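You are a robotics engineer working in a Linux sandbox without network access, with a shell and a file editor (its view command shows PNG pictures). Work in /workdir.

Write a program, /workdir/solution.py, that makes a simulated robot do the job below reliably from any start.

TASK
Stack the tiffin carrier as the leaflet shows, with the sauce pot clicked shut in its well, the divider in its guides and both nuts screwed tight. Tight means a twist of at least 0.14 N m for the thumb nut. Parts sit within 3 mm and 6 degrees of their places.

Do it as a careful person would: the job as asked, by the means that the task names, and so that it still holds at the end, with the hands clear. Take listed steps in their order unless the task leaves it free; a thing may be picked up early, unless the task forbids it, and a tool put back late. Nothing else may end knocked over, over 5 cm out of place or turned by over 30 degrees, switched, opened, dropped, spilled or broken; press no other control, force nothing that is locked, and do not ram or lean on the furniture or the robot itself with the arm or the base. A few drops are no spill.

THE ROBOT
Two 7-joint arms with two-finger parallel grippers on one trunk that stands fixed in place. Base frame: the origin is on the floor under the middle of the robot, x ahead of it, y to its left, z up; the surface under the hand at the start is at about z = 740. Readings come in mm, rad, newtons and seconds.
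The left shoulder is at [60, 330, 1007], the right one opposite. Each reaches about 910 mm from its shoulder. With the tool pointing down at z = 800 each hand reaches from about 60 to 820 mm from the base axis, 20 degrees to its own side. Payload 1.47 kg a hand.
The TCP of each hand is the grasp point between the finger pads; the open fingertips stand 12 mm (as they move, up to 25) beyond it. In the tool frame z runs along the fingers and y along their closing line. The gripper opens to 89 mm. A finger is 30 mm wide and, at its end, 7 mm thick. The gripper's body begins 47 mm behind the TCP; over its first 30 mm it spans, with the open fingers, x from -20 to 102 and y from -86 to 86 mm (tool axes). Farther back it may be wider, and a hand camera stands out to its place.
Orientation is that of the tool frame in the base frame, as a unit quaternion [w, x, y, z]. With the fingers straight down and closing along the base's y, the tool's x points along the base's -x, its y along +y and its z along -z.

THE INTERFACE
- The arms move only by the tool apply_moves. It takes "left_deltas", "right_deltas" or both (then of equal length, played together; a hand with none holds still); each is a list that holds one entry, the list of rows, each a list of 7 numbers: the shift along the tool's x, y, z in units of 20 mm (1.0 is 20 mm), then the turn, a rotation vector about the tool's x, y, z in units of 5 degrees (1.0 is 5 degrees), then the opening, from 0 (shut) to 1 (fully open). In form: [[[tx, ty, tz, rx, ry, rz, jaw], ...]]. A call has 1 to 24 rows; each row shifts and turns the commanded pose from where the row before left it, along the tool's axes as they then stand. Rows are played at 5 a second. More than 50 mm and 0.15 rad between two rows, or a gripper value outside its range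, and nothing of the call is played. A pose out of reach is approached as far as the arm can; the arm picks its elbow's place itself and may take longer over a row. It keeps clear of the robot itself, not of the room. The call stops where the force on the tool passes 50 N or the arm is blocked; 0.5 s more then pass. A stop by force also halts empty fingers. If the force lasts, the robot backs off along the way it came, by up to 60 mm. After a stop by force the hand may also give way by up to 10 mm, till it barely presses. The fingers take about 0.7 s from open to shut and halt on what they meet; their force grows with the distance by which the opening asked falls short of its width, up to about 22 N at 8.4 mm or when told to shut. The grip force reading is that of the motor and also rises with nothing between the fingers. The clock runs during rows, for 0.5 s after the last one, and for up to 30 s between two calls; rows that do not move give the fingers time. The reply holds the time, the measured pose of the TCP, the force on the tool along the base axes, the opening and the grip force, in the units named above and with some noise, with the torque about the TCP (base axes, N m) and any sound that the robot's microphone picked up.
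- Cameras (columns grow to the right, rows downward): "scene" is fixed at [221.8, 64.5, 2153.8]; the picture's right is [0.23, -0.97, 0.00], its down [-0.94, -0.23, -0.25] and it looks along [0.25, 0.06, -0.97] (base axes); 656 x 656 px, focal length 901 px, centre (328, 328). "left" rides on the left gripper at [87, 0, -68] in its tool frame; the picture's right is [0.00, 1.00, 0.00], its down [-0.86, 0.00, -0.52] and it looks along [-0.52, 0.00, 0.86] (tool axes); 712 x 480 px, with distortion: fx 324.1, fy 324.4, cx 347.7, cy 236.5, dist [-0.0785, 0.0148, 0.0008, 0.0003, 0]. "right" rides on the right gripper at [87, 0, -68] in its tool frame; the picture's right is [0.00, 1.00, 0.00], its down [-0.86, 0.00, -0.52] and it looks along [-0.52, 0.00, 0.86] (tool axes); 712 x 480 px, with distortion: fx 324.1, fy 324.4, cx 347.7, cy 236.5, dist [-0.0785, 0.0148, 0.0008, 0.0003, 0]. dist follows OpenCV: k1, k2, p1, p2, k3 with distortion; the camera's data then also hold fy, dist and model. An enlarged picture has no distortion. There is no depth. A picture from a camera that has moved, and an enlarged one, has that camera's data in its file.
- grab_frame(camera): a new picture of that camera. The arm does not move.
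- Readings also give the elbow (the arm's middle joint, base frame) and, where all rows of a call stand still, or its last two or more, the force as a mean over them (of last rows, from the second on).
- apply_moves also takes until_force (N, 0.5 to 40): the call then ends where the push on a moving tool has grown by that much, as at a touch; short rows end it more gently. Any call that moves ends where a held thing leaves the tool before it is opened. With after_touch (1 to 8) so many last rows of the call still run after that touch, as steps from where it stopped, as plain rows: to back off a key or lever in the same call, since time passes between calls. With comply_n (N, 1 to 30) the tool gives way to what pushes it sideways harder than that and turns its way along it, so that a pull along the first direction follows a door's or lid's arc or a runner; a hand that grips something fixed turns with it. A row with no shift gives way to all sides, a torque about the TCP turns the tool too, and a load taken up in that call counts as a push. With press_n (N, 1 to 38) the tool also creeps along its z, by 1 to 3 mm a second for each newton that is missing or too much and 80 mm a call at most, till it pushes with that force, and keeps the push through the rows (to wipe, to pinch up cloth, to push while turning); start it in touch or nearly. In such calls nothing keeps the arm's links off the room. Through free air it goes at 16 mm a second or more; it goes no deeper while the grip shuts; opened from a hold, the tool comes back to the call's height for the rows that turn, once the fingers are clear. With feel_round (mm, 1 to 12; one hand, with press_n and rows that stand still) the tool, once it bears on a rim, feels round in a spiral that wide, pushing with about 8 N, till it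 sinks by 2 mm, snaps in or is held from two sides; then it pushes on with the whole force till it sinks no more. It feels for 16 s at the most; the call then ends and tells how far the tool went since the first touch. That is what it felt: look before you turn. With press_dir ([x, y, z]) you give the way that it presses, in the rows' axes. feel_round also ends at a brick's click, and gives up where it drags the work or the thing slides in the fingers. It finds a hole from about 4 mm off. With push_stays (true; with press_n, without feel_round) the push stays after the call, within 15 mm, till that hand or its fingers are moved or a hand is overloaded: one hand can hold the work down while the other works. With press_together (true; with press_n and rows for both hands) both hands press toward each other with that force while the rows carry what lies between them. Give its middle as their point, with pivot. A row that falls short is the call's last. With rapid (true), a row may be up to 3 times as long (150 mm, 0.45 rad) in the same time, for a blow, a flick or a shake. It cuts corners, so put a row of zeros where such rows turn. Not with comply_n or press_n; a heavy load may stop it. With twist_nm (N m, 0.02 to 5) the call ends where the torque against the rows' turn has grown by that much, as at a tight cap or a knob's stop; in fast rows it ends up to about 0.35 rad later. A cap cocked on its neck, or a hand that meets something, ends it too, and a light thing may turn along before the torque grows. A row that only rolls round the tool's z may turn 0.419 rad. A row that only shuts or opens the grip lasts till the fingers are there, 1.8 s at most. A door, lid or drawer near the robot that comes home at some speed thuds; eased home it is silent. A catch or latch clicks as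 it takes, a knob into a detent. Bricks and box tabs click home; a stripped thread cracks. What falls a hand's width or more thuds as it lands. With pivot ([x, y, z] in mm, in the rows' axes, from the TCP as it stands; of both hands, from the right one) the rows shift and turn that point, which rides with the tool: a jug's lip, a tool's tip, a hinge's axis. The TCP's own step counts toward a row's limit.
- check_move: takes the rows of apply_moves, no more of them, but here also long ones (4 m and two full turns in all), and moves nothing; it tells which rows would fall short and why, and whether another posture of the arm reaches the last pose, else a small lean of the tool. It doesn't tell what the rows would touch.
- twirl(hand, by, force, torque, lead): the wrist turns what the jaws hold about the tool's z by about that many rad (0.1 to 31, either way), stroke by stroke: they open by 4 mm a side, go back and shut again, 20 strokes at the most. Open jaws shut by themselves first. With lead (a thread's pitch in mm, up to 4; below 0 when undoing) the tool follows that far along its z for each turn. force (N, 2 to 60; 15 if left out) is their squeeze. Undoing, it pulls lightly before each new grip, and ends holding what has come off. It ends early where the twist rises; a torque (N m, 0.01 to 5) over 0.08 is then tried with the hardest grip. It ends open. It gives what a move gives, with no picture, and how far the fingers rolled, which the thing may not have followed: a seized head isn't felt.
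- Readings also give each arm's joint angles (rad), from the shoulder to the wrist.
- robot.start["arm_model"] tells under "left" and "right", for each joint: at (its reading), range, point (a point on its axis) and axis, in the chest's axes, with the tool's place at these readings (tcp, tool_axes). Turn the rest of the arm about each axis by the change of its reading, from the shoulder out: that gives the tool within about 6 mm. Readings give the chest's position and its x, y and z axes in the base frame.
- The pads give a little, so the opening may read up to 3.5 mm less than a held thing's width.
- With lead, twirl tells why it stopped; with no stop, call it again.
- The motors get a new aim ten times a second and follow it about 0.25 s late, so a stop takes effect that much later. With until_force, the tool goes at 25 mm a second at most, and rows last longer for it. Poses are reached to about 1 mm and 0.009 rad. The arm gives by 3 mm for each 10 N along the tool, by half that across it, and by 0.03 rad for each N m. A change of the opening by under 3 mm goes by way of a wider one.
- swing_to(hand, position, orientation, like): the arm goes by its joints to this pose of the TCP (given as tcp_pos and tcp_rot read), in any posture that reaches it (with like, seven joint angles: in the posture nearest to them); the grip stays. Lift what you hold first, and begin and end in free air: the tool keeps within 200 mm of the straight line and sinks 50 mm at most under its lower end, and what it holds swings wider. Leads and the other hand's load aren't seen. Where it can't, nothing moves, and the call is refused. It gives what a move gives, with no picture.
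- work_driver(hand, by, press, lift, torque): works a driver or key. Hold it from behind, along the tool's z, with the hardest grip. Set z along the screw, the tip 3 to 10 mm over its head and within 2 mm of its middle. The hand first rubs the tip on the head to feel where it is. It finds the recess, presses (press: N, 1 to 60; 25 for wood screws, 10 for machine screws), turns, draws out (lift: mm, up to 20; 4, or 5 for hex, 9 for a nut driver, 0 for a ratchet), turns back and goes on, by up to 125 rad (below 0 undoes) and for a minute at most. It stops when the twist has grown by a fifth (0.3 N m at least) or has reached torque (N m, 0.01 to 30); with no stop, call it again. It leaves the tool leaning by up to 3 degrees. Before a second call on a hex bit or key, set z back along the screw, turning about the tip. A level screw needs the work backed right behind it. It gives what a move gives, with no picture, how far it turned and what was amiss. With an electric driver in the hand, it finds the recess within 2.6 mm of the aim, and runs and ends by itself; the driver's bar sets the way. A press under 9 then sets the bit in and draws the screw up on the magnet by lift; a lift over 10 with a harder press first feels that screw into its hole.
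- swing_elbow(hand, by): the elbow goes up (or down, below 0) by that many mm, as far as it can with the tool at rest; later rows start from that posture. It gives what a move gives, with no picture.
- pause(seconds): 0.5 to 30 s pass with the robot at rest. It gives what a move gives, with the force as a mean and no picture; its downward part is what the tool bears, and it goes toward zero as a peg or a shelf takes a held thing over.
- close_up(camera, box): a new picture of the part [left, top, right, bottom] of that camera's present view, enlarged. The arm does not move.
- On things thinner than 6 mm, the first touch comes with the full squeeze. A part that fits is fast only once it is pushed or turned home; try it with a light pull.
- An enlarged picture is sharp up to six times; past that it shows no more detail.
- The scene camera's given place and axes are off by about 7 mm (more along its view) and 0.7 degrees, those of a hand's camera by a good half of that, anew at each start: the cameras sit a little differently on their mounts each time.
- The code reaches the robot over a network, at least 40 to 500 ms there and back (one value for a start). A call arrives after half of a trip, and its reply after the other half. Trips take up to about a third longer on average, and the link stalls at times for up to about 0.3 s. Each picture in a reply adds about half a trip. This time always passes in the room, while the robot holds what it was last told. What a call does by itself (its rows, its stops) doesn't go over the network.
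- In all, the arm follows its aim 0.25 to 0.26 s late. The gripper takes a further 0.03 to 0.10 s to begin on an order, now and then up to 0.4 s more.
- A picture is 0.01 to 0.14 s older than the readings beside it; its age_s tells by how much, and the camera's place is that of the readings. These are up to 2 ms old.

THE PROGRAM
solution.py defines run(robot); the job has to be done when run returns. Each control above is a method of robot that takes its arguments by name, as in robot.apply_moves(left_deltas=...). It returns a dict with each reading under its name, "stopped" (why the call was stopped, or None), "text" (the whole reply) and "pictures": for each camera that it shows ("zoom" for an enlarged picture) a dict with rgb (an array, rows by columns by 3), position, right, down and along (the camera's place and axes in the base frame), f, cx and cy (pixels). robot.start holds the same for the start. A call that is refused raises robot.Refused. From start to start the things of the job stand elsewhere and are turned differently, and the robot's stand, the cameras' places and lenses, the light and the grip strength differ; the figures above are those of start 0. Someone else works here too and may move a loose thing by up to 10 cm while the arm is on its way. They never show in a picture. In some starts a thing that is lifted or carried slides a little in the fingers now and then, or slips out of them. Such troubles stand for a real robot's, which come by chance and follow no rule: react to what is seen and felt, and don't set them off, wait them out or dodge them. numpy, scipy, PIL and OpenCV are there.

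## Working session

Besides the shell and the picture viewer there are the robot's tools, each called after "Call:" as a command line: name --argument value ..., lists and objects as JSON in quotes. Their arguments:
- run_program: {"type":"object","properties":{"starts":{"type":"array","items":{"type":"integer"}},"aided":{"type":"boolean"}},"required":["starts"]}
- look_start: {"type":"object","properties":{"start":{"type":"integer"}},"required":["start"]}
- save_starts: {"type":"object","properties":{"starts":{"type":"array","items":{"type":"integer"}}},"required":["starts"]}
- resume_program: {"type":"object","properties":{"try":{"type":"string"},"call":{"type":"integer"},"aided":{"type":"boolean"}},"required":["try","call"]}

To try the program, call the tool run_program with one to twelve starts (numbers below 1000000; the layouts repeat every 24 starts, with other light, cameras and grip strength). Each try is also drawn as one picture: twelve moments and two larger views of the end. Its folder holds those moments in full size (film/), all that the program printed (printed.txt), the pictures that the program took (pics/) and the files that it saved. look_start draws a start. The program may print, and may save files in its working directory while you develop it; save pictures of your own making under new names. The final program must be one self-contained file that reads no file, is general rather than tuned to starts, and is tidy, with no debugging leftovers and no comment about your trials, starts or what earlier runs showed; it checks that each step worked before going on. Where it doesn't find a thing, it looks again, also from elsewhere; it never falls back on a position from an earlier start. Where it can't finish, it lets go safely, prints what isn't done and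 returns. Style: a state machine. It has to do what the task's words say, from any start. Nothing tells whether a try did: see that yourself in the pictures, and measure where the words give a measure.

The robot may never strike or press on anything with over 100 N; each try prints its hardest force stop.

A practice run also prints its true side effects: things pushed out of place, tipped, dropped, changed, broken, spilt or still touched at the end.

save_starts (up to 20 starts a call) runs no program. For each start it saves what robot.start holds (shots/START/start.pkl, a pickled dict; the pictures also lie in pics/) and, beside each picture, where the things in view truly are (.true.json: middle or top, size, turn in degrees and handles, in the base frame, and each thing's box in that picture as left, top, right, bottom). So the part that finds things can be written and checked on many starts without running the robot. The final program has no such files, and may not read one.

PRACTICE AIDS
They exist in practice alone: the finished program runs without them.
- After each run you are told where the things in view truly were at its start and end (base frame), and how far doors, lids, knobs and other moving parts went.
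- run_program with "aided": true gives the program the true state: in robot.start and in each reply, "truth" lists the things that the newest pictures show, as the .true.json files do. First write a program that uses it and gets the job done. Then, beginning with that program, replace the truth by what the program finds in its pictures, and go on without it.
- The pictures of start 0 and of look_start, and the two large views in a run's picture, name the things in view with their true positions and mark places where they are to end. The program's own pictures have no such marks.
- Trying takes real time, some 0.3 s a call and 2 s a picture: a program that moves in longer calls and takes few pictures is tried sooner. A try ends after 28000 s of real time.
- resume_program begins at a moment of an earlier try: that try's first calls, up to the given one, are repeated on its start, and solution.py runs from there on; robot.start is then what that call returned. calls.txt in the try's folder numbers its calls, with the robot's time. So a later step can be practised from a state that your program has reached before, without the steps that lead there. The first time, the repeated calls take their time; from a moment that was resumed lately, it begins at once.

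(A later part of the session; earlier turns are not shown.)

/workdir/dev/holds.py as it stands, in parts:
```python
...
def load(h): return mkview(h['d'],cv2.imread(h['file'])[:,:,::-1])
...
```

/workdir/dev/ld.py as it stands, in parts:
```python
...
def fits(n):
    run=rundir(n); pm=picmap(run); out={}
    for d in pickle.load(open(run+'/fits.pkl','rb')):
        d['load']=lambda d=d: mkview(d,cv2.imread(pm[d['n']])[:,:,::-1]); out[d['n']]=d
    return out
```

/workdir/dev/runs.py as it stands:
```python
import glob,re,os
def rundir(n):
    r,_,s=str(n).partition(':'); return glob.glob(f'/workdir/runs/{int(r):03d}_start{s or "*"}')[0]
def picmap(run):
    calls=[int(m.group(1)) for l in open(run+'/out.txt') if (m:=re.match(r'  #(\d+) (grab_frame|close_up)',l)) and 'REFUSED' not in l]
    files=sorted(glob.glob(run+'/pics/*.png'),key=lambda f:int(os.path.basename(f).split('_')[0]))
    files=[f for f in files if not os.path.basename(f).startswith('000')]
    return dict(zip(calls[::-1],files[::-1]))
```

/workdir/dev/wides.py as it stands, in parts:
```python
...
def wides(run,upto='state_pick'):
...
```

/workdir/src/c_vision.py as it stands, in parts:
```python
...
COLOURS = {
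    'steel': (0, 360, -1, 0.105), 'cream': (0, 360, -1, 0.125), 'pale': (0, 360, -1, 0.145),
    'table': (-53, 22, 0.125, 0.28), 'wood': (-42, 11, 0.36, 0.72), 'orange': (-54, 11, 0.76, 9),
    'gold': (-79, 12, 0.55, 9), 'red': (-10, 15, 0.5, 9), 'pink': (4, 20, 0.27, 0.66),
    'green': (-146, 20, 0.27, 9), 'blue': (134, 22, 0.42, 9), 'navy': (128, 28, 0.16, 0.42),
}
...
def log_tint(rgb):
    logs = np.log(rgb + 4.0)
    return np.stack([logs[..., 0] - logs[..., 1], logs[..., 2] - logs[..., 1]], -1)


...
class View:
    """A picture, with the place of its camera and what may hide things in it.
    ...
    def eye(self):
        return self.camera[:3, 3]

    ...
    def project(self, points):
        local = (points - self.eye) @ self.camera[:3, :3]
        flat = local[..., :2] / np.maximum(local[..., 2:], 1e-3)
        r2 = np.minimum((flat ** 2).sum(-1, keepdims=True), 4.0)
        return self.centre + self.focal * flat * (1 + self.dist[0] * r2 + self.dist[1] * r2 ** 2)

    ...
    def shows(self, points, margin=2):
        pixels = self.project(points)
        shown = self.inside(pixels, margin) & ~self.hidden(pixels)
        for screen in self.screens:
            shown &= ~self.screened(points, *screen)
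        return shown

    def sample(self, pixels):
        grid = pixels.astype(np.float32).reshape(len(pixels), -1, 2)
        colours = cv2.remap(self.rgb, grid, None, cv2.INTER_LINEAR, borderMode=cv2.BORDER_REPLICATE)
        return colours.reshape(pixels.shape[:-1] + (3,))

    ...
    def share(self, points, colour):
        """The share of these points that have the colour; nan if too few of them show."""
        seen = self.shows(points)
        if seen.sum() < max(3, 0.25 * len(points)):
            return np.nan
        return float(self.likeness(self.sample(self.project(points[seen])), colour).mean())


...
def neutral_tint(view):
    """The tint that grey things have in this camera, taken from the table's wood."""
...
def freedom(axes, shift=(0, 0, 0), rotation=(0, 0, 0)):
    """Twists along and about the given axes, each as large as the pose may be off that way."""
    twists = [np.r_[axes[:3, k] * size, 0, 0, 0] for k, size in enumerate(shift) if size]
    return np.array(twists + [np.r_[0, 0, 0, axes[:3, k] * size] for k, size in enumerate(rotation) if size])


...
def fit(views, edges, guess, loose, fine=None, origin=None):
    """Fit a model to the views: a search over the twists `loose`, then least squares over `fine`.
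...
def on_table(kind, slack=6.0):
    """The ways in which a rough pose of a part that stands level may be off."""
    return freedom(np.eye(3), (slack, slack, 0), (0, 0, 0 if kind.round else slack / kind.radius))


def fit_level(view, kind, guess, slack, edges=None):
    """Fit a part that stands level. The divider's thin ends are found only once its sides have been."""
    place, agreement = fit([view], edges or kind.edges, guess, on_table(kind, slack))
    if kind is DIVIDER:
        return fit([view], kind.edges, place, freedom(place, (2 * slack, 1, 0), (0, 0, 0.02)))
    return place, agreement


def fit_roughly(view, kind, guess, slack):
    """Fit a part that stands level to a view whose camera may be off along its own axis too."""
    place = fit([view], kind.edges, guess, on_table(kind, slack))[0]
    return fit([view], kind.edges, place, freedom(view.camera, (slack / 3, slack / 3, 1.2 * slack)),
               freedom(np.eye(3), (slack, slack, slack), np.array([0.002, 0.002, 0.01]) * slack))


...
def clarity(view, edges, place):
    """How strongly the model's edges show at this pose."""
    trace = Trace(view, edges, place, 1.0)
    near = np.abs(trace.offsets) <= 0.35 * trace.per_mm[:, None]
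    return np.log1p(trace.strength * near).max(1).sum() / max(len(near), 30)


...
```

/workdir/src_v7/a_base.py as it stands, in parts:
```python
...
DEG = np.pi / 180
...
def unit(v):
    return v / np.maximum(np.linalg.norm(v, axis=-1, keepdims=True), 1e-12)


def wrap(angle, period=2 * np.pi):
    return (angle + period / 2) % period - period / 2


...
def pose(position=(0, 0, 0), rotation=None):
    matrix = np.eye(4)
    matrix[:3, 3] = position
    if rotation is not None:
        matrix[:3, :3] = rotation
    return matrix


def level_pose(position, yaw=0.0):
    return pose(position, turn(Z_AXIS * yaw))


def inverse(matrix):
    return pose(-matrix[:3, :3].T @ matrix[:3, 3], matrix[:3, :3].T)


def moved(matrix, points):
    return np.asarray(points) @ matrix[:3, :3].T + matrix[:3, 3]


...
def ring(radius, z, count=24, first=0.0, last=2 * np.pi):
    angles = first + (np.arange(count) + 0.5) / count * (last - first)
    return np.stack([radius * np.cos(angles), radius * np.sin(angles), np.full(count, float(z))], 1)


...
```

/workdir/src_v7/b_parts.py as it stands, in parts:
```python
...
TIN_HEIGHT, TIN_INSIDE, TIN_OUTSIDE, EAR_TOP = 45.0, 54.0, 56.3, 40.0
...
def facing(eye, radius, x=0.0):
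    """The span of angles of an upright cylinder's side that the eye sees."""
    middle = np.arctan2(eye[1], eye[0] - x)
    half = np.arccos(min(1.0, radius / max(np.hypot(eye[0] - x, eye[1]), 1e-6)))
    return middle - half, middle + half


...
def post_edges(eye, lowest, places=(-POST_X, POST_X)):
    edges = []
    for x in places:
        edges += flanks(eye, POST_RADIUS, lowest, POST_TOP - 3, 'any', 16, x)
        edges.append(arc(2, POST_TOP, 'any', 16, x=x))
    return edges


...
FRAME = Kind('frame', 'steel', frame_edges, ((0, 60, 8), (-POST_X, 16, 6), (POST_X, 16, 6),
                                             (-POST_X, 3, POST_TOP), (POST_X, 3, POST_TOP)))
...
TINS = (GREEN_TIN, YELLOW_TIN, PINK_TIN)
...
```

```bash
cd /workdir; cp -r src src_v8; cat dev/log.sh; cat dev/sh.py | head -60; W=170 dev/log.sh 26:101 0 60
```

```text
#!/bin/bash
# log.sh RUN[:START] [FROM [TO]] : compact log
r=${1%%:*}; s=${1#*:}; [ "$s" = "$1" ] && s='*'
f=$(ls -d /workdir/runs/$(printf %03d $r)_start$s | head -1)/out.txt
awk -v a=${2:-0} -v b=${3:-99999} '{ if (match($0,/^  #[0-9]+/)) n=substr($0,4,RLENGTH-3)+0; if (n>=a && n<=b) print }' $f | grep -v -E "grab_frame|close_up" | cut -c1-${W:-230}
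import sys,cv2,numpy as np,glob
exec(open('/workdir/dev/ov.py').read()+open('/workdir/dev/runs.py').read())
run=rundir(sys.argv[1]); pm=picmap(run); ims=[]; cols=2; w=None
for a in sys.argv[2:]:
    if a[0]=='c': cols=int(a[1:]); continue
    if a[0]=='w': w=int(a[1:]); continue
    if a[0]=='@': run=rundir(a[1:]); pm=picmap(run); continue
    raw=a[0]=='r'; n=int(a.lstrip('r'))
    f=[] if raw else sorted(glob.glob(f'{run}/f{n:04d}_*.jpg'))
    if f: i=cv2.imread(f[-1])
    else: i=cv2.imread(pm[n]); i=np.clip(i*1.35,0,255).astype(np.uint8)
    cv2.putText(i,a,(5,20),0,0.7,(255,0,255),2); ims.append(i)
sheet(ims,'/workdir/dev/o.png',cols,w)
== state_survey step 0 call 0 real 0
  #1 1s apply1 r [451.1, -104.3, 1024.5] w88.6 F[-0.5, -0.5, 0.8] M[-0.01, 0.0, 0.0]  
  #2 3s swing r [269.8, -480.0, 1060.2] w88.6 F[-0.3, 0.0, -0.5] M[0.0, 0.01, -0.01]   POSTURE like [-0.62 -0.77  0.    2.41  0.    1.5  -1.72] got [-0.6  -0.77 -0.01  2.
  #3 8s swing l [329.8, 320.2, 1059.7] w89.0 F[0.6, 0.8, -0.2] M[0.0, 0.05, -0.04]   POSTURE like [ 2.57  0.8  -2.75  2.37  0.28  1.53 -0.8 ] got [ 2.48  0.83 -2.69  2.37
  #4 9s swing l [581.4, 329.0, 1037.1] w89.0 F[0.2, -0.2, -0.7] M[-0.03, 0.0, 0.01]   POSTURE like [ 1.91  0.5  -2.03  2.22  0.76  0.71 -0.53] got [ 1.89  0.52 -2.02  2.2
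  #5 10s pause l [581.4, 329.2, 1037.1] w89.0 F[0.1, 0.13, 0.14] M[-0.01, 0.0, 0.01]  
  #7 13s swing l [487.5, 79.9, 1037.3] w89.0 F[0.3, 0.6, 0.0] M[-0.01, 0.02, 0.0]   POSTURE like [ 2.61  0.54 -2.19  2.31  0.75  0.71 -0.53] got [ 2.56  0.56 -2.16  2.31 
  #8 14s pause l [487.4, 79.9, 1037.2] w89.0 F[-0.13, -0.17, -0.04] M[0.0, 0.03, -0.02]  
  #10 17s swing l [668.0, -64.2, 1037.1] w89.0 F[0.1, 0.3, 1.2] M[0.02, -0.03, 0.03]  
  #11 18s pause l [668.1, -64.0, 1037.2] w89.0 F[-0.06, -0.07, 0.01] M[-0.03, 0.0, 0.01]  
 SPOT #6 handle: 
 SPOT #9 handle: 
 SPOT #12 handle: [ 889. -118.]
 SPOT #6 stopper: 
 SPOT #9 stopper: [482.  92.]
 SPOT #12 stopper: 
 SPOT #6 lid: [716. -60.]
 SPOT #9 lid: [720. -58.]
 SPOT #12 lid: [720. -56.]
 SPOT #6 sauce pot: [526. 207.]
 SPOT #9 sauce pot: [528. 208.]
 SPOT #12 sauce pot: 
 SPOT #6 divider: [783. 132.]
 SPOT #9 divider: [788. 135.]
 SPOT #12 divider: [788. 136.]
 SPOT #6 yellow tin: [624. 160.] [701. 357.] [852. 364.]
 SPOT #9 yellow tin: [616. 134.] [700. 358.]
 SPOT #12 yellow tin: [892.  36.] [944.  35.] [895.  84.]
 SPOT #6 nut: [715.  49.] [756. 226.]
 SPOT #9 nut: [717.  46.] [758. 224.]
 SPOT #12 nut: [720.  45.] [762. 224.]
 SPOT #6 frame: [624. 142.] [530. -90.] [370. 336.] [709. 360.] [877. 366.]
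 SPOT #9 frame: [625. 142.] [720. 388.] [542. -66.]
 SPOT #12 frame: [526. -49.] [914.  50.] [914. 101.]
 SPOT #6 green tin: [624. 160.] [394. 336.] [701. 357.] [852. 364.]
 SPOT #9 green tin: [616. 134.]
 SPOT #12 green tin: [892.  36.] [944.  35.] [895.  84.]
 SPOT #6 pink tin: [624. 160.] [539. -51.] [701. 357.] [852. 364.]
 SPOT #9 pink tin: [616. 134.] [541. -54.]
 SPOT #12 pink tin: [542. -52.] [892.  36.] [944.  35.] [895.  84.]
  #13 33s swing l [588.5, 154.6, 1024.7] w89.0 F[0.3, 1.3, 0.0] M[0.0, -0.01, 0.0]  
  #14 34s apply1 l [588.3, 153.4, 1017.1] w89.0 F[0.8, 0.7, 0.1] M[0.02, -0.04, 0.04]  
  #15 35s pause l [588.2, 153.4, 1017.1] w89.0 F[0.38, -0.25, 0.22] M[0.0, 0.0, -0.02]  
 SPOT #16 frame: [710. 380.] [625. 142.] [532. -74.] [901. 240.] [902. 382.]
 FIT fit_level frame_edges #17 at [626.29 142.81 740.  ] yaw 89.6 tilt 0.0 moved [1.29 1.31 0.  ] [ 0.   0.  -0.4] agree 0.66
 FIT fit_roughly frame_edges #17 at [626.28 142.82 740.  ] yaw 89.6 tilt 0.0 moved [-0.  0.  0.] [0. 0. 0.] agree 0.66
 FIT fit_roughly frame_edges #17 at [626.25 141.62 734.37] yaw 89.6 tilt 0.2 moved [-0.04 -1.2  -5.63] [ 0.01 -0.22  0.02] agree 0.72
== state_calibrate step 0 call 17 real 71
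  #18 38s apply1 l [588.8, 153.8, 1024.2] w89.0 F[-0.3, 0.7, -1.7] M[0.01, 0.01, 0.0]  
  #19 40s swing l [355.2, 334.9, 1024.6] w89.0 F[0.5, 0.8, 0.1] M[-0.03, 0.02, -0.01]  
  #20 41s apply1 l [354.3, 334.6, 1016.5] w89.0 F[1.0, -0.4, 0.0] M[-0.01, 0.01, -0.03]  
  #21 42s pause l [354.2, 334.7, 1016.6] w89.0 F[0.05, -0.07, -0.01] M[-0.02, 0.0, -0.01]  
 SPOT #22 green tin: [596. 162.] [392. 334.]
 FIT fit_level tin_edges #23 at [393.29 333.19 740.  ] yaw 124.9 tilt 0.0 moved [ 0.79 -0.81  0.  ] [0.   0.   0.87] agree 0.49
 FIT fit_roughly tin_edges #23 at [393.02 332.93 740.  ] yaw 124.5 tilt 0.0 moved [-0.27 -0.26  0.  ] [ 0.    0.   -0.38] agree 0.48
 FIT fit_roughly tin_edges #23 at [393.28 334.01 734.53] yaw 124.6 tilt 1.0 moved [ 0.26  1.08 -5.47] [-1.    0.21  0.11] agree 0.91
  #24 44s apply1 l [353.0, 334.5, 1025.1] w89.0 F[0.2, -0.7, -0.1] M[0.02, -0.01, 0.0]  
  #25 46s swing l [450.0, 334.1, 1024.7] w89.0 F[0.2, -0.5, -0.3] M[-0.02, 0.0, -0.03]  
  #26 47s swing l [546.0, 333.6, 1024.0] w89.0 F[0.1, 0.2, 0.3] M[0.03, 0.02, 0.02]  
  #27 48s apply2 l [545.4, 333.1, 974.9] w89.0 F[0.2, 0.1, -0.4] M[-0.03, -0.01, 0.01]  
  #28 49s pause l [545.4, 333.1, 975.3] w89.0 F[-0.18, 0.03, 0.2] M[-0.02, 0.02, 0.0]  
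 TIN #29 None []
  #30 51s apply2 l [544.8, 333.0, 1025.7] w89.0 F[-0.1, 0.0, -0.3] M[0.06, -0.03, -0.04]  
  #31 52s swing l [511.1, 235.5, 1024.1] w89.0 F[-0.5, -0.1, 0.1] M[0.01, -0.02, 0.01]  
  #32 53s apply2 l [513.0, 235.9, 972.4] w89.0 F[0.1, 0.7, -0.3] M[-0.03, 0.05, 0.01]  
   miss [ 2.04  0.39 -1.96]
  #33 54s pause l [513.0, 235.9, 972.4] w89.0 F[0.29, -0.17, 0.01] M[-0.02, -0.01, -0.01]  
 TIN #34 None []
  #35 55s apply3 l [512.5, 236.5, 1023.0] w89.0 F[0.5, 0.2, 0.2] M[-0.03, 0.01, 0.03]  
   miss [-0.5  0.6 -2. ]
  #36 57s swing l [420.6, 182.4, 1024.6] w89.0 F[-0.3, 0.6, -0.1] M[-0.02, -0.01, 0.01]  
  #37 58s apply2 l [420.4, 183.4, 974.3] w89.0 F[0.2, -0.5, 0.0] M[0.01, 0.01, -0.01]  
  #38 59s pause l [420.5, 183.4, 974.7] w89.0 F[0.32, 0.02, 0.1] M[0.02, -0.03, 0.01]  
 TIN #39 None []
  #40 60s apply2 l [420.8, 184.6, 1025.6] w89.0 F[0.5, 0.6, 0.8] M[-0.02, -0.01, -0.01]  
  #41 62s swing l [582.0, 329.5, 1024.8] w89.0 F[0.0, 0.8, 0.3] M[0.0, 0.01, -0.03]  
  #42 63s apply1 l [581.7, 329.5, 1017.4] w89.0 F[-0.4, 0.7, 0.0] M[-0.02, -0.02, -0.03]  
  #43 64s pause l [581.8, 329.4, 1017.8] w89.0 F[0.02, 0.09, -0.15] M[-0.01, -0.04, 0.01]  
 SPOT #44 green tin: [624. 162.] [701. 358.] [402. 334.]
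  #45 66s apply1 l [582.7, 330.1, 1025.8] w89.0 F[0.4, 0.1, 0.2] M[0.0, 0.0, 0.01]  
  #46 67s swing l [663.0, 354.8, 1024.9] w89.0 F[0.3, -0.1, -1.0] M[-0.02, 0.03, -0.02]  
  #47 68s apply1 l [662.7, 356.1, 1017.6] w89.0 F[-0.1, 0.1, 0.2] M[0.0, 0.0, -0.02]  
  #48 69s pause l [662.7, 356.1, 1017.6] w89.0 F[-0.11, -0.14, 0.16] M[0.01, -0.01, -0.01]  
 FIT fit_level tin_edges #50 at [701.72 356.83 740.  ] yaw 135.2 tilt 0.0 moved [ 0.72 -0.67  0.  ] [ 0.    0.   -0.84] agree 0.57
 FIT fit_roughly tin_edges #50 at [701.66 356.81 740.  ] yaw 135.1 tilt 0.0 moved [-0.07 -0.02  0.  ] [ 0.    0.   -0.05] agree 0.58
 FIT fit_roughly tin_edges #50 at [701.48 357.8  734.86] yaw 135.2 tilt 0.5 moved [-0.18  0.99 -5.14] [-0.55 -0.03  0.12] agree 0.99
  #51 71s apply1 l [663.9, 355.9, 1024.5] w89.0 F[-1.4, 0.1, 0.1] M[-0.02, 0.0, 0.02]  
  #52 73s swing l [630.5, 221.4, 1024.2] w89.0 F[-0.7, 0.1, 0.1] M[0.05, 0.0, -0.01]  
  #53 74s apply2 l [628.5, 221.7, 973.9] w89.0 F[-0.3, -0.3, -0.1] M[-0.02, -0.02, -0.01]  
  #54 76s pause l [628.4, 221.9, 974.3] w89.0 F[-0.01, -0.09, -0.03] M[-0.03, -0.01, 0.0]  
 TIN #55 yellow tin []
  #56 77s apply2 l [628.9, 223.8, 1024.7] w89.0 F[0.2, -0.3, 0.4] M[-0.02, -0.02, 0.0]  
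   miss [0.5 1.9 0.4]
  #57 79s swing l [486.7, 79.4, 1024.8] w89.0 F[-0.8, -0.9, -0.3] M[-0.02, 0.03, 0.02]  
  #58 80s apply1 l [487.1, 78.9, 1016.6] w89.0 F[0.3, 0.6, 0.4] M[-0.03, -0.05, -0.01]  
  #59 81s pause l [487.4, 79.0, 1017.0] w89.0 F[-0.11, 0.04, 0.12] M[0.0, 0.0, 0.0]  
 SPOT #60 green tin: [614. 132.] [865. 227.]
```

```bash
cd /workdir; python3 dev/sh.py 026:101 r29 r34 r39 r633
```

```text
(no output)
```

View /workdir/dev/o.png

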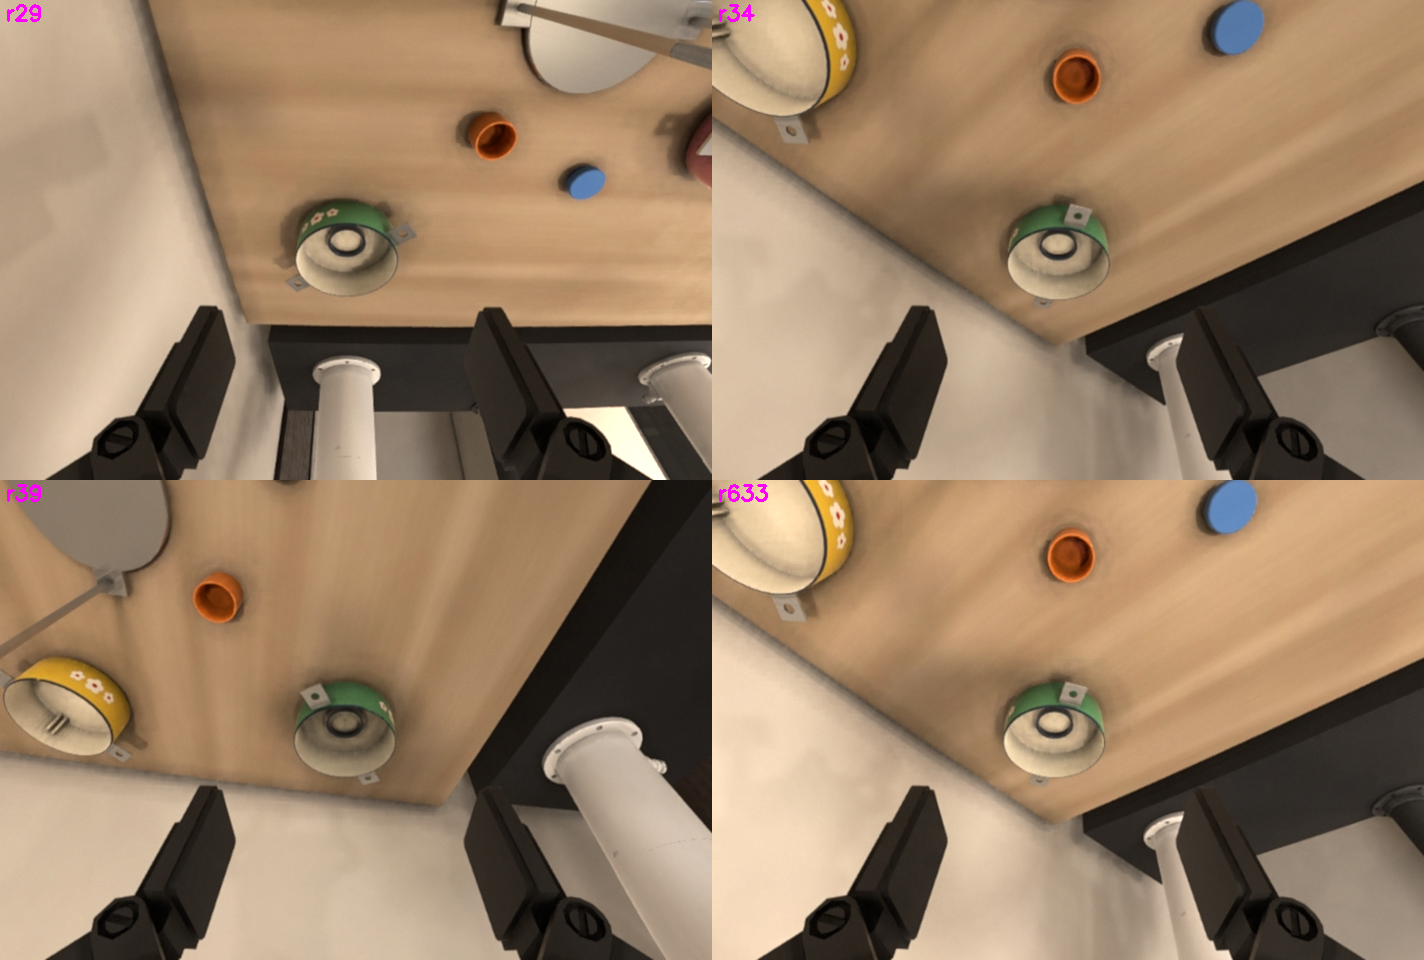

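```bash
cd /workdir; cat dev/wides.py dev/lj.py; cat dev/ld.py | head -50; grep -n "TIN" dev/harness.py | head; ls runs | tail -40 | tr '\n' ' '
```

```text
# exec after ld.py, lj.py: wides(run) -> list of views of grab_frame pictures before the first pick
import json,os,re
def wides(run,upto='state_pick'):
    pm=picmap(run); out=[]; start=int(run.split('start')[1])
    neutral=None
    for l in open(run+'/out.txt'):
        if upto and l.startswith('== '+upto): break
        m=re.match(r'  #(\d+) grab_frame',l)
        if not m: continue
        n=int(m.group(1)); f=pm[n]
        if 'left' not in f: continue
        def mk(f,neutral):
            shot=json.load(open(f[:-3]+'json')); shot['rgb']=cv2.imread(f)[:,:,::-1]
            cam=pose(shot['position'],np.column_stack([shot[k] for k in('right','down','along')]))
            mount=pose([87,0,-68],np.column_stack([[0,1,0],unit(np.array([-.857,0,-.515])),unit(np.array([-.515,0,.857]))]))
            v=View(shot,cam,neutral,cam@inverse(mount),89.); v.shot=shot; v.n=n; v.start=start; return v
        if neutral is None: neutral=neutral_tint(mk(run+'/pics/000_left.png',(0,0)))
        out.append(mk(f,neutral))
    return out
# exec after ld.py: loadjob(path)
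class _L(pickle.Unpickler):
    def persistent_load(s,p): return None if p[0]=='robot' else State[p[1]] if p[0]=='state' else STEPS[p[1]] if p[0]=='step' else globals()[p[1]]
def loadjob(path): return _L(open(path,'rb')).load()
def truth(n):
    d=json.load(open(glob.glob(f'/workdir/shots/{n}/pics/*scene.true.json')[0])); out={}
    for f in glob.glob(f'/workdir/shots/{n}/pics/*.true.json'):
        for t in json.load(open(f))['things']: out[(t['name'],tuple(t['centre']))]=t
    return list(out.values())
import json
import pickle,time,sys,glob
exec(''.join(open(f).read() for f in sorted(glob.glob('/workdir/src/*.py')))+open('/workdir/dev/ov.py').read()+open('/workdir/dev/runs.py').read())
np.set_printoptions(precision=2,suppress=True,linewidth=180)
def mkview(d,rgb=None):
    shot=dict(d['shot']); 
    if rgb is not None: shot['rgb']=rgb
    v=View(shot,d['camera'],d['neutral']); v.tool=d['tool']; v.shot=shot; v.n=d['n']
    v.screens=d.get('screens',())
    if 'mask' in d: v.mask=np.unpackbits(d['mask'])[:v.mask.size].reshape(v.mask.shape)
    return v
def fits(n):
    run=rundir(n); pm=picmap(run); out={}
    for d in pickle.load(open(run+'/fits.pkl','rb')):
        d['load']=lambda d=d: mkview(d,cv2.imread(pm[d['n']])[:,:,::-1]); out[d['n']]=d
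    return out
6:NAMES={'tiffin frame':FRAME,'green tiffin tin':GREEN_TIN,'yellow tiffin tin':YELLOW_TIN,'pink tiffin tin':PINK_TIN,'divider':DIVIDER,'sauce pot':POT,'sauce pot stopper':STOPPER,'tiffin lid':LID,'tiffin handle':HANDLE,'thumb nut':NUT}
109:    if least>0.15: print(f' TIN #{view.n}',k and k.name,[l for l in (0.4,0.5,0.6,0.7,0.8,0.9) if _tc(view,place,l)][-1:])
022_start49 022_start50 023_start3 023_start49 024_start56 024_start58 024_start59 024_start60 024_start62 024_start63 024_start65 024_start66 024_start67 024_start68 024_start69 024_start70 025_start72 025_start73 025_start74 025_start75 025_start76 025_start77 025_start78 025_start79 025_start80 025_start81 025_start85 025_start88 026_start100 026_start101 026_start105 026_start107 026_start109 026_start111 026_start115 026_start117 026_start118 026_start122 026_start96 026_start98 
```

```bash
cd /workdir; cat > dev/t36.py <<'E'
exec(open('/workdir/dev/ld.py').read()); exec(open('/workdir/dev/lj.py').read()); exec(open('/workdir/dev/wides.py').read())
import re
runs=sorted(glob.glob('/workdir/runs/02[456]_start*'))
for run in runs:
    txt=open(run+'/out.txt').read().split('== state_pick')[0]
    last=None; want={}
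    for l in txt.splitlines():
        m=re.match(r' FIT fit_level tin_edges #\d+ at \[\s*([-\d.]+)\s+([-\d.]+).*yaw ([-\d.]+)',l)
        if m: last=level_pose([float(m.group(1)),float(m.group(2)),740],float(m.group(3))*DEG)
        m=re.match(r' TIN #(\d+) (\w+)',l)
        if m and last is not None: want[int(m.group(1))]=(last,m.group(2))
    if not want: continue
    out=[]; seen=set()
    for v in wides(run):
        if v.n in want:
            place,name=want[v.n]
            if name in seen: continue
            seen.add(name)
            first,last_=facing(moved(inverse(place),v.eye),TIN_OUTSIDE)
            wall=moved(place,np.vstack([ring(TIN_OUTSIDE,z,30,first,last_) for z in (10,20,30)]))
            rgb=v.sample(v.project(wall[v.shows(wall)])); t=log_tint(rgb)-v.neutral
            s=np.hypot(*t.T); h=np.degrees(np.arctan2(t[:,1],t[:,0])); k=s>0.2
            sh=[v.share(wall,kk.colour) for kk in TINS]
            out.append(f'{name[:5]} h{np.percentile(h[k],[25,50,75]).round()} s{np.percentile(s,[25,50,75]).round(2)} {np.round(sh,2)}')
    print(run[-12:],np.round(v.neutral,2),' | '.join(o for o in out if o[0] in 'gN'))
E
timeout 500 python3 dev/t36.py
```

```text
/024_start56 [ 0.1  -0.14] green h[-146. -141. -125.] s[0.19 0.29 0.47] [0.5 0.  0. ]
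/024_start58 [ 0.11 -0.09] green h[-150. -145.  -59.] s[0.11 0.24 0.45] [0.31 0.   0.  ]
/024_start59 [ 0.1  -0.12] green h[-132. -126. -111.] s[0.2  0.3  0.45] [0.37 0.   0.  ]
/024_start60 [ 0.11 -0.15] green h[-136. -128. -118.] s[0.3  0.44 0.51] [0.5 0.  0. ] | None h[-139. -121.  -98.] s[0.24 0.41 0.51] [0.4 0.  0. ]
/024_start62 [ 0.09 -0.11] green h[-135. -125. -111.] s[0.19 0.3  0.46] [0.36 0.   0.  ]
/024_start63 [ 0.11 -0.12] None h[-141. -113.  -94.] s[0.21 0.27 0.42] [0.29 0.   0.  ] | green h[-142. -126. -100.] s[0.2  0.25 0.46] [0.35 0.   0.  ]
/024_start65 [ 0.1  -0.12] green h[-139. -128. -106.] s[0.2  0.31 0.49] [0.37 0.   0.  ]
/024_start66 [ 0.11 -0.1 ] green h[-135. -128. -113.] s[0.2  0.29 0.47] [0.4 0.  0. ]
/024_start67 [ 0.06 -0.07] None h[-133. -126. -118.] s[0.15 0.24 0.45] [0.27 0.   0.  ] | green h[-135. -127. -110.] s[0.22 0.29 0.39] [0.4 0.  0. ]
/024_start68 [ 0.06 -0.04] green h[-144. -142. -119.] s[0.17 0.3  0.48] [0.45 0.   0.  ]
/024_start69 [ 0.08 -0.05] green h[-139. -131. -116.] s[0.14 0.27 0.46] [0.37 0.   0.  ]
/024_start70 [ 0.13 -0.13] green h[-139. -132. -120.] s[0.2  0.34 0.48] [0.46 0.   0.  ]
/025_start72 [ 0.11 -0.1 ] green h[-136. -127. -116.] s[0.23 0.34 0.44] [0.42 0.   0.  ]
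/025_start73 [ 0.06 -0.11] green h[-140. -133. -118.] s[0.26 0.36 0.49] [0.53 0.   0.  ]
/025_start74 [ 0.09 -0.08] green h[-141. -137. -124.] s[0.19 0.32 0.51] [0.52 0.   0.  ]
/025_start75 [ 0.07 -0.09] green h[-146. -138. -115.] s[0.22 0.34 0.51] [0.52 0.   0.  ]
/025_start76 [ 0.06 -0.09] None h[-46. -18.  -4.] s[0.2  0.24 0.38] [0.   0.   0.33] | green h[-134. -129. -116.] s[0.19 0.32 0.49] [0.44 0.   0.  ]
/025_start77 [ 0.09 -0.09] green h[-137. -129. -110.] s[0.21 0.33 0.45] [0.42 0.   0.  ]
/025_start78 [ 0.03 -0.02] green h[-136. -131. -120.] s[0.26 0.34 0.43] [0.48 0.   0.  ]
/025_start79 [ 0.09 -0.14] green h[-141. -137. -121.] s[0.21 0.33 0.5 ] [0.49 0.   0.  ]
/025_start80 [ 0.1 -0.1] None h[-148. -129. -103.] s[0.1  0.2  0.32] [0.26 0.   0.  ] | green h[-152. -146. -112.] s[0.17 0.2  0.4 ] [0.32 0.   0.  ]
/025_start81 [ 0.08 -0.11] green h[-141. -136. -121.] s[0.16 0.26 0.5 ] [0.39 0.   0.  ]
/025_start85 [ 0.12 -0.12] green h[-148. -144. -139.] s[0.27 0.43 0.51] [0.72 0.   0.  ]
/025_start88 [ 0.13 -0.08] green h[-143. -131. -117.] s[0.22 0.33 0.45] [0.45 0.   0.  ]
026_start100 [ 0.08 -0.11] green h[-135. -132. -123.] s[0.18 0.29 0.48] [0.44 0.   0.  ]
026_start101 [ 0.11 -0.14] None h[-132. -106.  -93.] s[0.23 0.27 0.39] [0.24 0.   0.  ] | green h[-137. -118.  -88.] s[0.19 0.23 0.39] [0.29 0.   0.  ]
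026_start105 [ 0.06 -0.11] None h[-60. -58. -57.] s[0.04 0.05 0.07] [0. 0. 0.]
026_start107 [ 0.09 -0.08] green h[-135. -131. -122.] s[0.21 0.32 0.44] [0.48 0.   0.  ]
026_start109 [ 0.1  -0.14] green h[-148. -143. -128.] s[0.19 0.33 0.53] [0.55 0.   0.  ]
026_start111 [ 0.1  -0.09] None h[-136. -102.  -60.] s[0.19 0.23 0.39] [0.27 0.   0.  ] | green h[-141. -119.  -56.] s[0.19 0.22 0.37] [0.29 0.   0.  ]
026_start115 [ 0.12 -0.11] green h[-133. -129.  -94.] s[0.17 0.21 0.44] [0.3 0.  0. ] | None h[-136. -130. -125.] s[0.15 0.28 0.46] [0.39 0.   0.  ]
026_start117 [ 0.12 -0.17] green h[-140. -125. -112.] s[0.19 0.26 0.45] [0.31 0.   0.  ]
026_start118 [ 0.06 -0.03] green h[-143. -138. -124.] s[0.21 0.36 0.46] [0.5 0.  0. ]
026_start122 [ 0.06 -0.12] green h[-146. -140. -118.] s[0.17 0.29 0.5 ] [0.44 0.   0.  ]
/026_start96 [ 0.13 -0.13] green h[-142. -134. -122.] s[0.28 0.42 0.52] [0.57 0.   0.  ]
/026_start98 [ 0.12 -0.09] None h[-128. -111. -102.] s[0.25 0.32 0.4 ] [0.25 0.   0.  ] | green h[-138. -126. -100.] s[0.2  0.27 0.43] [0.33 0.   0.  ]
```

```bash
cd /workdir; cat > dev/t37.py <<'E'
exec(open('/workdir/dev/ld.py').read()); exec(open('/workdir/dev/lj.py').read()); exec(open('/workdir/dev/wides.py').read())
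import re
runs=sorted(glob.glob('/workdir/runs/02[456]_start*'))
data=[]
for run in runs:
    txt=open(run+'/out.txt').read()
    last=None; want={}
    for l in txt.splitlines():
        m=re.match(r' FIT fit_level tin_edges #\d+ at \[\s*([-\d.]+)\s+([-\d.]+).*yaw ([-\d.]+)',l)
        if m: last=level_pose([float(m.group(1)),float(m.group(2)),740],float(m.group(3))*DEG)
        m=re.match(r' TIN #(\d+) (\w+)',l)
        if m and last is not None and len(want)<14: want[int(m.group(1))]=(last,m.group(2))
    if not want: continue
    pm=picmap(run); neutral=None
    def mk(f,neutral):
        shot=json.load(open(f[:-3]+'json')); shot['rgb']=cv2.imread(f)[:,:,::-1]
        cam=pose(shot['position'],np.column_stack([shot[k] for k in('right','down','along')]))
        mount=pose([87,0,-68],np.column_stack([[0,1,0],unit(np.array([-.857,0,-.515])),unit(np.array([-.515,0,.857]))]))
        return View(shot,cam,neutral,cam@inverse(mount),89.)
    neutral=neutral_tint(mk(run+'/pics/000_left.png',(0,0)))
    for n,(place,name) in want.items():
        if 'left' not in pm[n]: continue
        v=mk(pm[n],neutral)
        first,last_=facing(moved(inverse(place),v.eye),TIN_OUTSIDE)
        rows=[]
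        for z in range(6,42,4):
            wall=moved(place,ring(TIN_OUTSIDE,z,30,first,last_))
            rows.append(log_tint(v.sample(v.project(wall)))-v.neutral)
        data.append((run[-12:],n,name,np.array(rows)))
pickle.dump(data,open('/workdir/dev/t37.pkl','wb'))
print(len(data))
E
timeout 550 python3 dev/t37.py
cat > dev/t38.py <<'E'
exec(open('/workdir/dev/ld.py').read())
data=pickle.load(open('/workdir/dev/t37.pkl','rb'))
def like(t,c):
    hue,tol,least,most=c
    s=np.hypot(t[...,0],t[...,1]); off=np.abs(wrap(np.arctan2(t[...,1],t[...,0])/DEG-hue,360))
    return np.clip(0.5+np.minimum.reduce([(tol-off)/6,(s-least)/0.05,(most-s)/0.05]),0,1)
for cols in ([COLOURS[k] for k in('green','gold','pink')],[(-134,32,0.2,9),COLOURS['gold'],(0,25,0.22,0.66)]):
    L=np.array([[like(d[3],c).mean(1) for c in cols] for d in data])
    who=L.mean(2).argmax(1); ok=L.mean(2).max(1)>0.08
    print(cols,(~ok).sum(),[(d[0],d[1]) for d,o in zip(data,ok) if not o][:8])
    for k in range(3):
        m=(who==k)&ok
        print(k,m.sum(),'by row',L[m,k].mean(0))
        for rows in ((1,3,6),(3,5,7),(4,5,6,7)):
            a=L[m][:,:,rows].mean(2); print('   ',rows,np.percentile(a[:,k],[0,5,50]),'other max',np.delete(a,k,1).max())
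E
python3 dev/t38.py
```

```text
224
[(-146, 20, 0.27, 9), (-79, 12, 0.55, 9), (4, 20, 0.27, 0.66)] 14 [('026_start105', 35), ('026_start105', 40), ('026_start105', 45), ('026_start105', 106), ('026_start105', 111), ('026_start105', 116), ('026_start105', 190), ('026_start105', 195)]
0 94 by row [0.13 0.24 0.35 0.41 0.44 0.47 0.52 0.55 0.54]
    (1, 3, 6) [0.17 0.23 0.4 ] other max 0.0
    (3, 5, 7) [0.23 0.35 0.47] other max 0.010456950973550793
    (4, 5, 6, 7) [0.22 0.38 0.49] other max 0.007842713230163095
1 40 by row [0.3  0.42 0.48 0.55 0.55 0.56 0.57 0.59 0.57]
    (1, 3, 6) [0.3  0.32 0.53] other max 0.0
    (3, 5, 7) [0.44 0.48 0.56] other max 0.0
    (4, 5, 6, 7) [0.37 0.44 0.56] other max 0.00022191231070202525
2 76 by row [0.33 0.47 0.56 0.59 0.6  0.6  0.62 0.6  0.55]
    (1, 3, 6) [0.23 0.33 0.58] other max 0.0
    (3, 5, 7) [0.35 0.46 0.6 ] other max 0.0
    (4, 5, 6, 7) [0.39 0.48 0.61] other max 0.0
[(-134, 32, 0.2, 9), (-79, 12, 0.55, 9), (0, 25, 0.22, 0.66)] 14 [('026_start105', 35), ('026_start105', 40), ('026_start105', 45), ('026_start105', 106), ('026_start105', 111), ('026_start105', 116), ('026_start105', 190), ('026_start105', 195)]
0 94 by row [0.31 0.47 0.57 0.61 0.61 0.62 0.64 0.66 0.64]
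    (1, 3, 6) [0.31 0.35 0.57] other max 0.010934009027678661
    (3, 5, 7) [0.27 0.5  0.63] other max 0.011111111111111112
    (4, 5, 6, 7) [0.24 0.49 0.63] other max 0.008333333333333333
1 40 by row [0.3  0.42 0.48 0.55 0.55 0.56 0.57 0.59 0.57]
    (1, 3, 6) [0.3  0.32 0.53] other max 0.005965595766792357
    (3, 5, 7) [0.44 0.48 0.56] other max 0.008687888982392688
    (4, 5, 6, 7) [0.37 0.44 0.56] other max 0.014369334369911453
2 76 by row [0.44 0.57 0.64 0.67 0.67 0.67 0.68 0.66 0.61]
    (1, 3, 6) [0.3  0.41 0.65] other max 0.0
    (3, 5, 7) [0.46 0.55 0.68] other max 0.0
    (4, 5, 6, 7) [0.5  0.55 0.67] other max 0.0
```

```bash
cd /workdir; W=170 dev/log.sh 26:105 0 36 | grep -E "frame|==|!!"; for r in runs/02[456]_start*; do echo "$r $(grep -m3 -E 'FIT .*frame_edges' $r/out.txt | awk '{print $NF}' | tr '\n' ' ') $(grep -m4 'SPOT.*frame' $r/out.txt | awk '{print gsub(/\[/,"")}' | tr '\n' ' ')"; done; python3 dev/sh.py 026:105 r18 19 @026:101 r16 17
```

```text
== state_survey step 0 call 0 real 0
 SPOT #8 frame: [584. 358.] [578. 164.] [508. -98.] [775. 428.] [877. 281.] [871. -44.] [882. 132.]
 SPOT #11 frame: [595. 384.] [576. 161.] [518. -74.] [884. 158.] [901. 300.]
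 SPOT #14 frame: [500. -58.] [876. -38.] [896. 284.] [877.  11.]
 SPOT #18 frame: [588. 352.] [576. 162.] [779. 423.]
 FIT fit_level frame_edges #19 at [588.92 353.41 740.  ] yaw 84.1 tilt 0.0 moved [0.42 0.91 0.  ] [ 0.    0.   -1.94] agree 0.53
 FIT fit_roughly frame_edges #19 at [588.95 353.41 740.  ] yaw 84.1 tilt 0.0 moved [0.02 0.   0.  ] [0.   0.   0.04] agree 0.52
 FIT fit_roughly frame_edges #19 at [588.97 353.34 738.58] yaw 84.0 tilt 0.1 moved [ 0.02 -0.08 -1.42] [-0.04  0.15 -0.06] agree 0.56
== state_calibrate step 0 call 19 real 81
runs/024_start56 0.68 0.69 0.87  4 3 0 3 
runs/024_start58 0.61 0.61 0.76  4 4 0 3 
runs/024_start59 0.56 0.59 0.71  3 3 0 3 
runs/024_start60 0.70 0.71 0.88  3 2 1 2 
runs/024_start62 0.57 0.57 0.84  4 3 1 3 
runs/024_start63 0.74 0.73 0.88  4 4 0 2 
runs/024_start65 0.71 0.69 0.79  4 4 0 3 
runs/024_start66 0.59 0.58 0.86  5 3 0 3 
runs/024_start67 0.76 0.62 0.84  4 2 1 3 
runs/024_start68 0.67 0.67 0.90  3 3 2 3 
runs/024_start69 0.66 0.67 0.81  4 4 1 3 
runs/024_start70 0.59 0.57 0.65  4 4 0 3 
runs/025_start72 0.71 0.72 0.85  2 3 1 3 
runs/025_start73 0.72 0.73 0.84  3 2 0 3 
runs/025_start74 0.74 0.76 0.81  3 1 0 2 
runs/025_start75 0.77 0.79 0.78  4 4 0 3 
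runs/025_start76 0.63 0.63 0.80  3 2 1 3 
runs/025_start77 0.56 0.64 0.87  4 3 1 3 
runs/025_start78 0.66 0.66 0.83  4 3 1 3 
runs/025_start79 0.55 0.57 0.81  3 2 0 3 
runs/025_start80 0.70 0.70 0.89  3 3 0 2 
runs/025_start81 0.62 0.61 0.80  3 3 1 3 
runs/025_start85 0.62 0.69 0.81  4 3 0 3 
runs/025_start88 0.62 0.62 0.73  3 4 0 2 
runs/026_start100 0.64 0.64 0.79  3 2 3 4 
runs/026_start101 0.66 0.66 0.72  5 3 3 5 
runs/026_start105 0.53 0.52 0.56  7 5 4 3 
runs/026_start107 0.62 0.62 0.77  5 4 4 6 
runs/026_start109 0.35 0.34 0.45  4 4 2 4 
runs/026_start111 0.75 0.75 0.86  5 5 3 5 
runs/026_start115 0.74 0.74 0.80  4 2 5 3 
runs/026_start117 0.56 0.60 0.74  6 4 7 5 
runs/026_start118 0.65 0.64 0.87  7 5 3 5 
runs/026_start122 0.66 0.67 0.80  3 3 3 3 
runs/026_start96 0.75 0.73 0.77  3 5 4 3 
runs/026_start98 0.87 0.86 0.83  3 2 2 3 
```

View /workdir/dev/o.png

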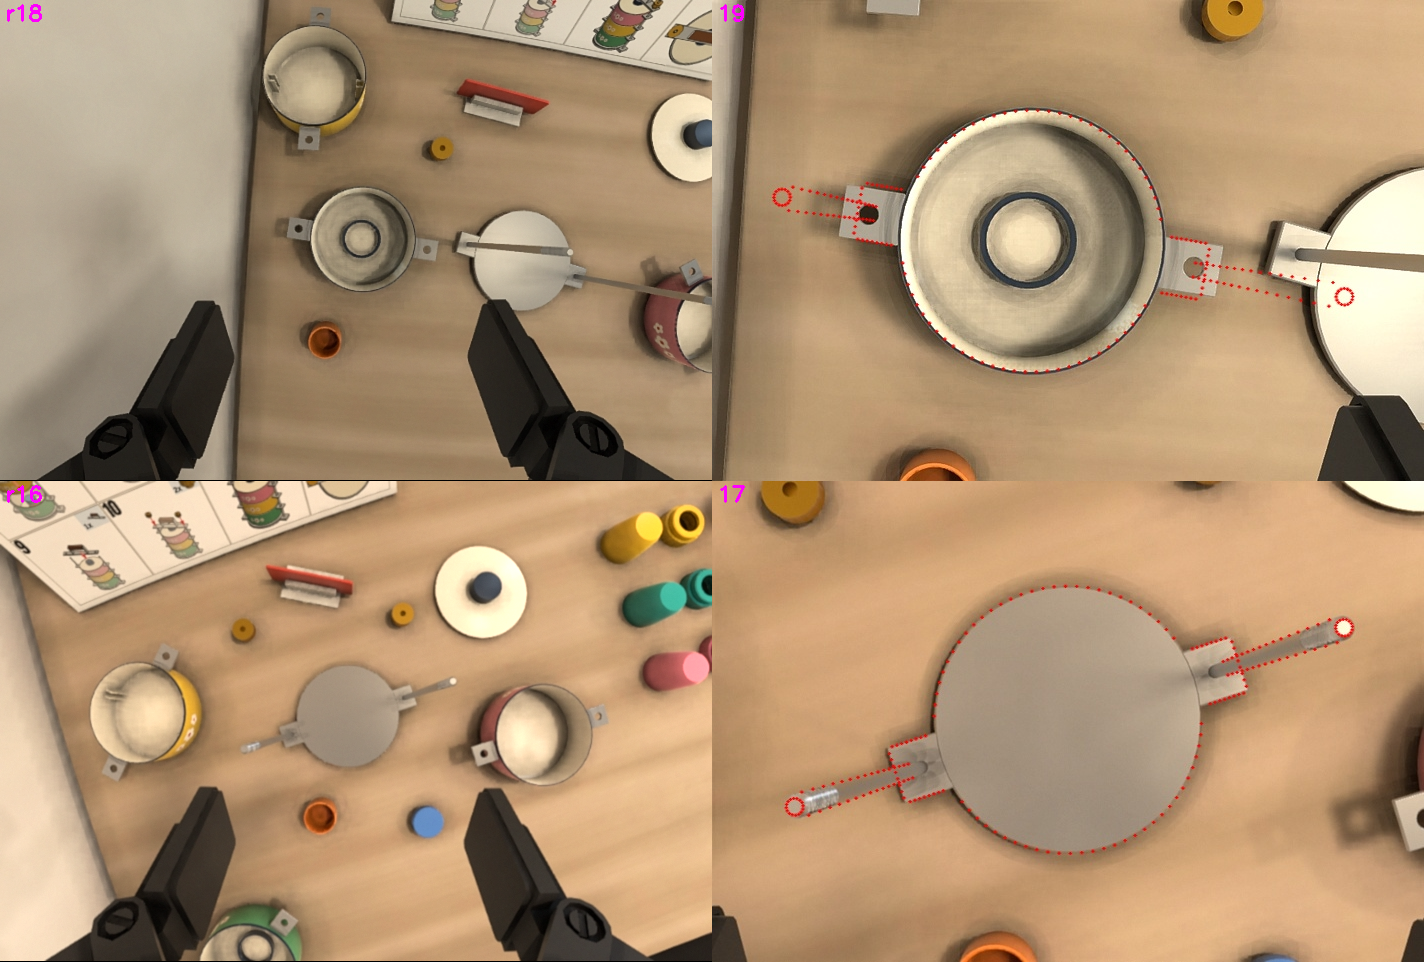

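```bash
cd /workdir; cat > dev/t39.py <<'E'
exec(open('/workdir/dev/ld.py').read())
import re
runs=sorted(glob.glob('/workdir/runs/02[456]_start*'))
posts=lambda eye: post_edges(eye,70)
T=[];F=[]
for run in runs:
    key=f"{run[-12:].strip('/').split('_')[0][-3:]}:{run.split('start')[1]}"
    try: fs=fits(key)
    except Exception as e: print(key,e); continue
    txt=open(run+'/out.txt').read().split('== state_find_carrier')[0]
    nf=nt=0
    for m in re.finditer(r' FIT fit_level (\w+) #(\d+) at \[\s*([-\d.]+)\s+([-\d.]+).*yaw ([-\d.]+).*agree ([\d.]+)',txt):
        n=int(m.group(2))
        if n not in fs: continue
        if m.group(1)=='tin_edges':
            nt+=1
            if nt>2: continue
        v=fs[n]['load'](); g=level_pose([float(m.group(3)),float(m.group(4)),740],float(m.group(5))*DEG)
        place,a=fit_level(v,FRAME,g,10); rough,b=fit_roughly(v,FRAME,place,10)
        c=fit([v],posts,rough,freedom(np.eye(3),(2,2,0),(0,0,0.02)))[1]
        d=fit([v],posts,place,on_table(FRAME,4))[1]
        (T if m.group(1)=='frame_edges' else F).append((key,n,round(max(a,b),2),round(c,2),round(d,2),round(clarity(v,posts,rough),2)))
for L in (T,F):
    A=np.array([l[2:] for l in L]); print(len(L)); print(np.percentile(A,[0,5,25,50,75,95,100],axis=0))
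print(sorted(T,key=lambda l:l[3])[:6]); print(sorted(F,key=lambda l:-l[3])[:6])
E
timeout 570 python3 dev/t39.py
```

```text
38
[[0.36 0.27 0.38 0.38]
 [0.55 0.41 0.45 0.85]
 [0.79 0.82 0.74 1.4 ]
 [0.82 0.85 0.82 1.47]
 [0.86 0.92 0.85 1.59]
 [0.89 0.95 0.91 1.65]
 [0.89 0.98 0.93 1.69]]
72
[[0.21 0.09 0.08 0.12]
 [0.4  0.12 0.14 0.13]
 [0.55 0.2  0.23 0.15]
 [0.59 0.27 0.3  0.2 ]
 [0.61 0.33 0.34 0.24]
 [0.65 0.4  0.48 0.31]
 [0.8  0.98 1.   1.49]]
[('026:105', 19, np.float64(0.56), np.float64(0.27), np.float64(0.46), np.float32(0.38)), ('026:109', 18, np.float64(0.5), np.float64(0.38), np.float64(0.4), np.float32(0.4)), ('026:109', 24, np.float64(0.36), np.float64(0.42), np.float64(0.38), np.float32(0.93)), ('025:77', 19, np.float64(0.88), np.float64(0.75), np.float64(0.76), np.float32(1.4)), ('024:62', 18, np.float64(0.84), np.float64(0.8), np.float64(0.71), np.float32(1.38)), ('024:70', 19, np.float64(0.65), np.float64(0.8), np.float64(0.65), np.float32(1.17))]
[('026:105', 30, np.float64(0.8), np.float64(0.98), np.float64(1.0), np.float32(1.49)), ('025:81', 26, np.float64(0.61), np.float64(0.42), np.float64(0.43), np.float32(0.29)), ('026:109', 36, np.float64(0.61), np.float64(0.42), np.float64(0.51), np.float32(0.23)), ('024:63', 79, np.float64(0.6), np.float64(0.4), np.float64(0.3), np.float32(0.2)), ('026:98', 29, np.float64(0.61), np.float64(0.4), np.float64(0.34), np.float32(0.26)), ('025:80', 24, np.float64(0.61), np.float64(0.37), np.float64(0.52), np.float32(0.26))]
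```

```bash
cd /workdir; W=170 dev/log.sh 26:109 0 36 | grep -E "frame|==|!!"; python3 dev/sh.py 026:109 18 24 30 36
```

```text
== state_survey step 0 call 0 real 0
 SPOT #7 frame: [643.  53.] [578. 446.] [572. 208.] [775. 437.]
 SPOT #10 frame: [589. 470.] [374.  30.] [574. 203.] [913. 220.]
 SPOT #13 frame: [919.  23.] [920.  72.]
 SPOT #17 frame: [573. 208.] [780. 424.] [582. 433.] [912. 192.]
 FIT fit_level frame_edges #18 at [582.09 433.5  740.  ] yaw 87.6 tilt 0.0 moved [0.09 0.5  0.  ] [ 0.    0.   -0.44] agree 0.35
 FIT fit_roughly frame_edges #18 at [582.16 433.48 740.  ] yaw 87.6 tilt 0.0 moved [ 0.07 -0.02  0.  ] [0.   0.   0.09] agree 0.34
 FIT fit_roughly frame_edges #18 at [581.83 433.24 737.8 ] yaw 87.8 tilt 0.1 moved [-0.34 -0.24 -2.2 ] [ 0.06 -0.07  0.15] agree 0.45
 FIT fit_level frame_edges #24 at [779.98 425.6  740.  ] yaw 166.5 tilt 0.0 moved [-0.02  1.6   0.  ] [0.   0.   0.52] agree 0.37
 FIT fit_roughly frame_edges #24 at [779.91 425.6  740.  ] yaw 166.5 tilt 0.0 moved [-0.07  0.01  0.  ] [ 0.  0. -0.] agree 0.37
 FIT fit_roughly frame_edges #24 at [779.44 425.53 737.76] yaw 166.4 tilt 0.1 moved [-0.46 -0.07 -2.24] [ 0.02  0.13 -0.09] agree 0.36
 FIT fit_level frame_edges #30 at [573.87 206.1  740.  ] yaw -0.6 tilt 0.0 moved [ 0.87 -1.9   0.  ] [ 0.    0.   -0.61] agree 0.67
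 FIT fit_roughly frame_edges #30 at [574.1  206.09 740.  ] yaw -0.6 tilt 0.0 moved [ 0.22 -0.01  0.  ] [0.   0.   0.01] agree 0.69
 FIT fit_roughly frame_edges #30 at [573.74 206.12 736.19] yaw -0.6 tilt 0.1 moved [-0.36  0.03 -3.81] [ 0.   -0.07 -0.01] agree 0.86
== state_calibrate step 0 call 30 real 110
```

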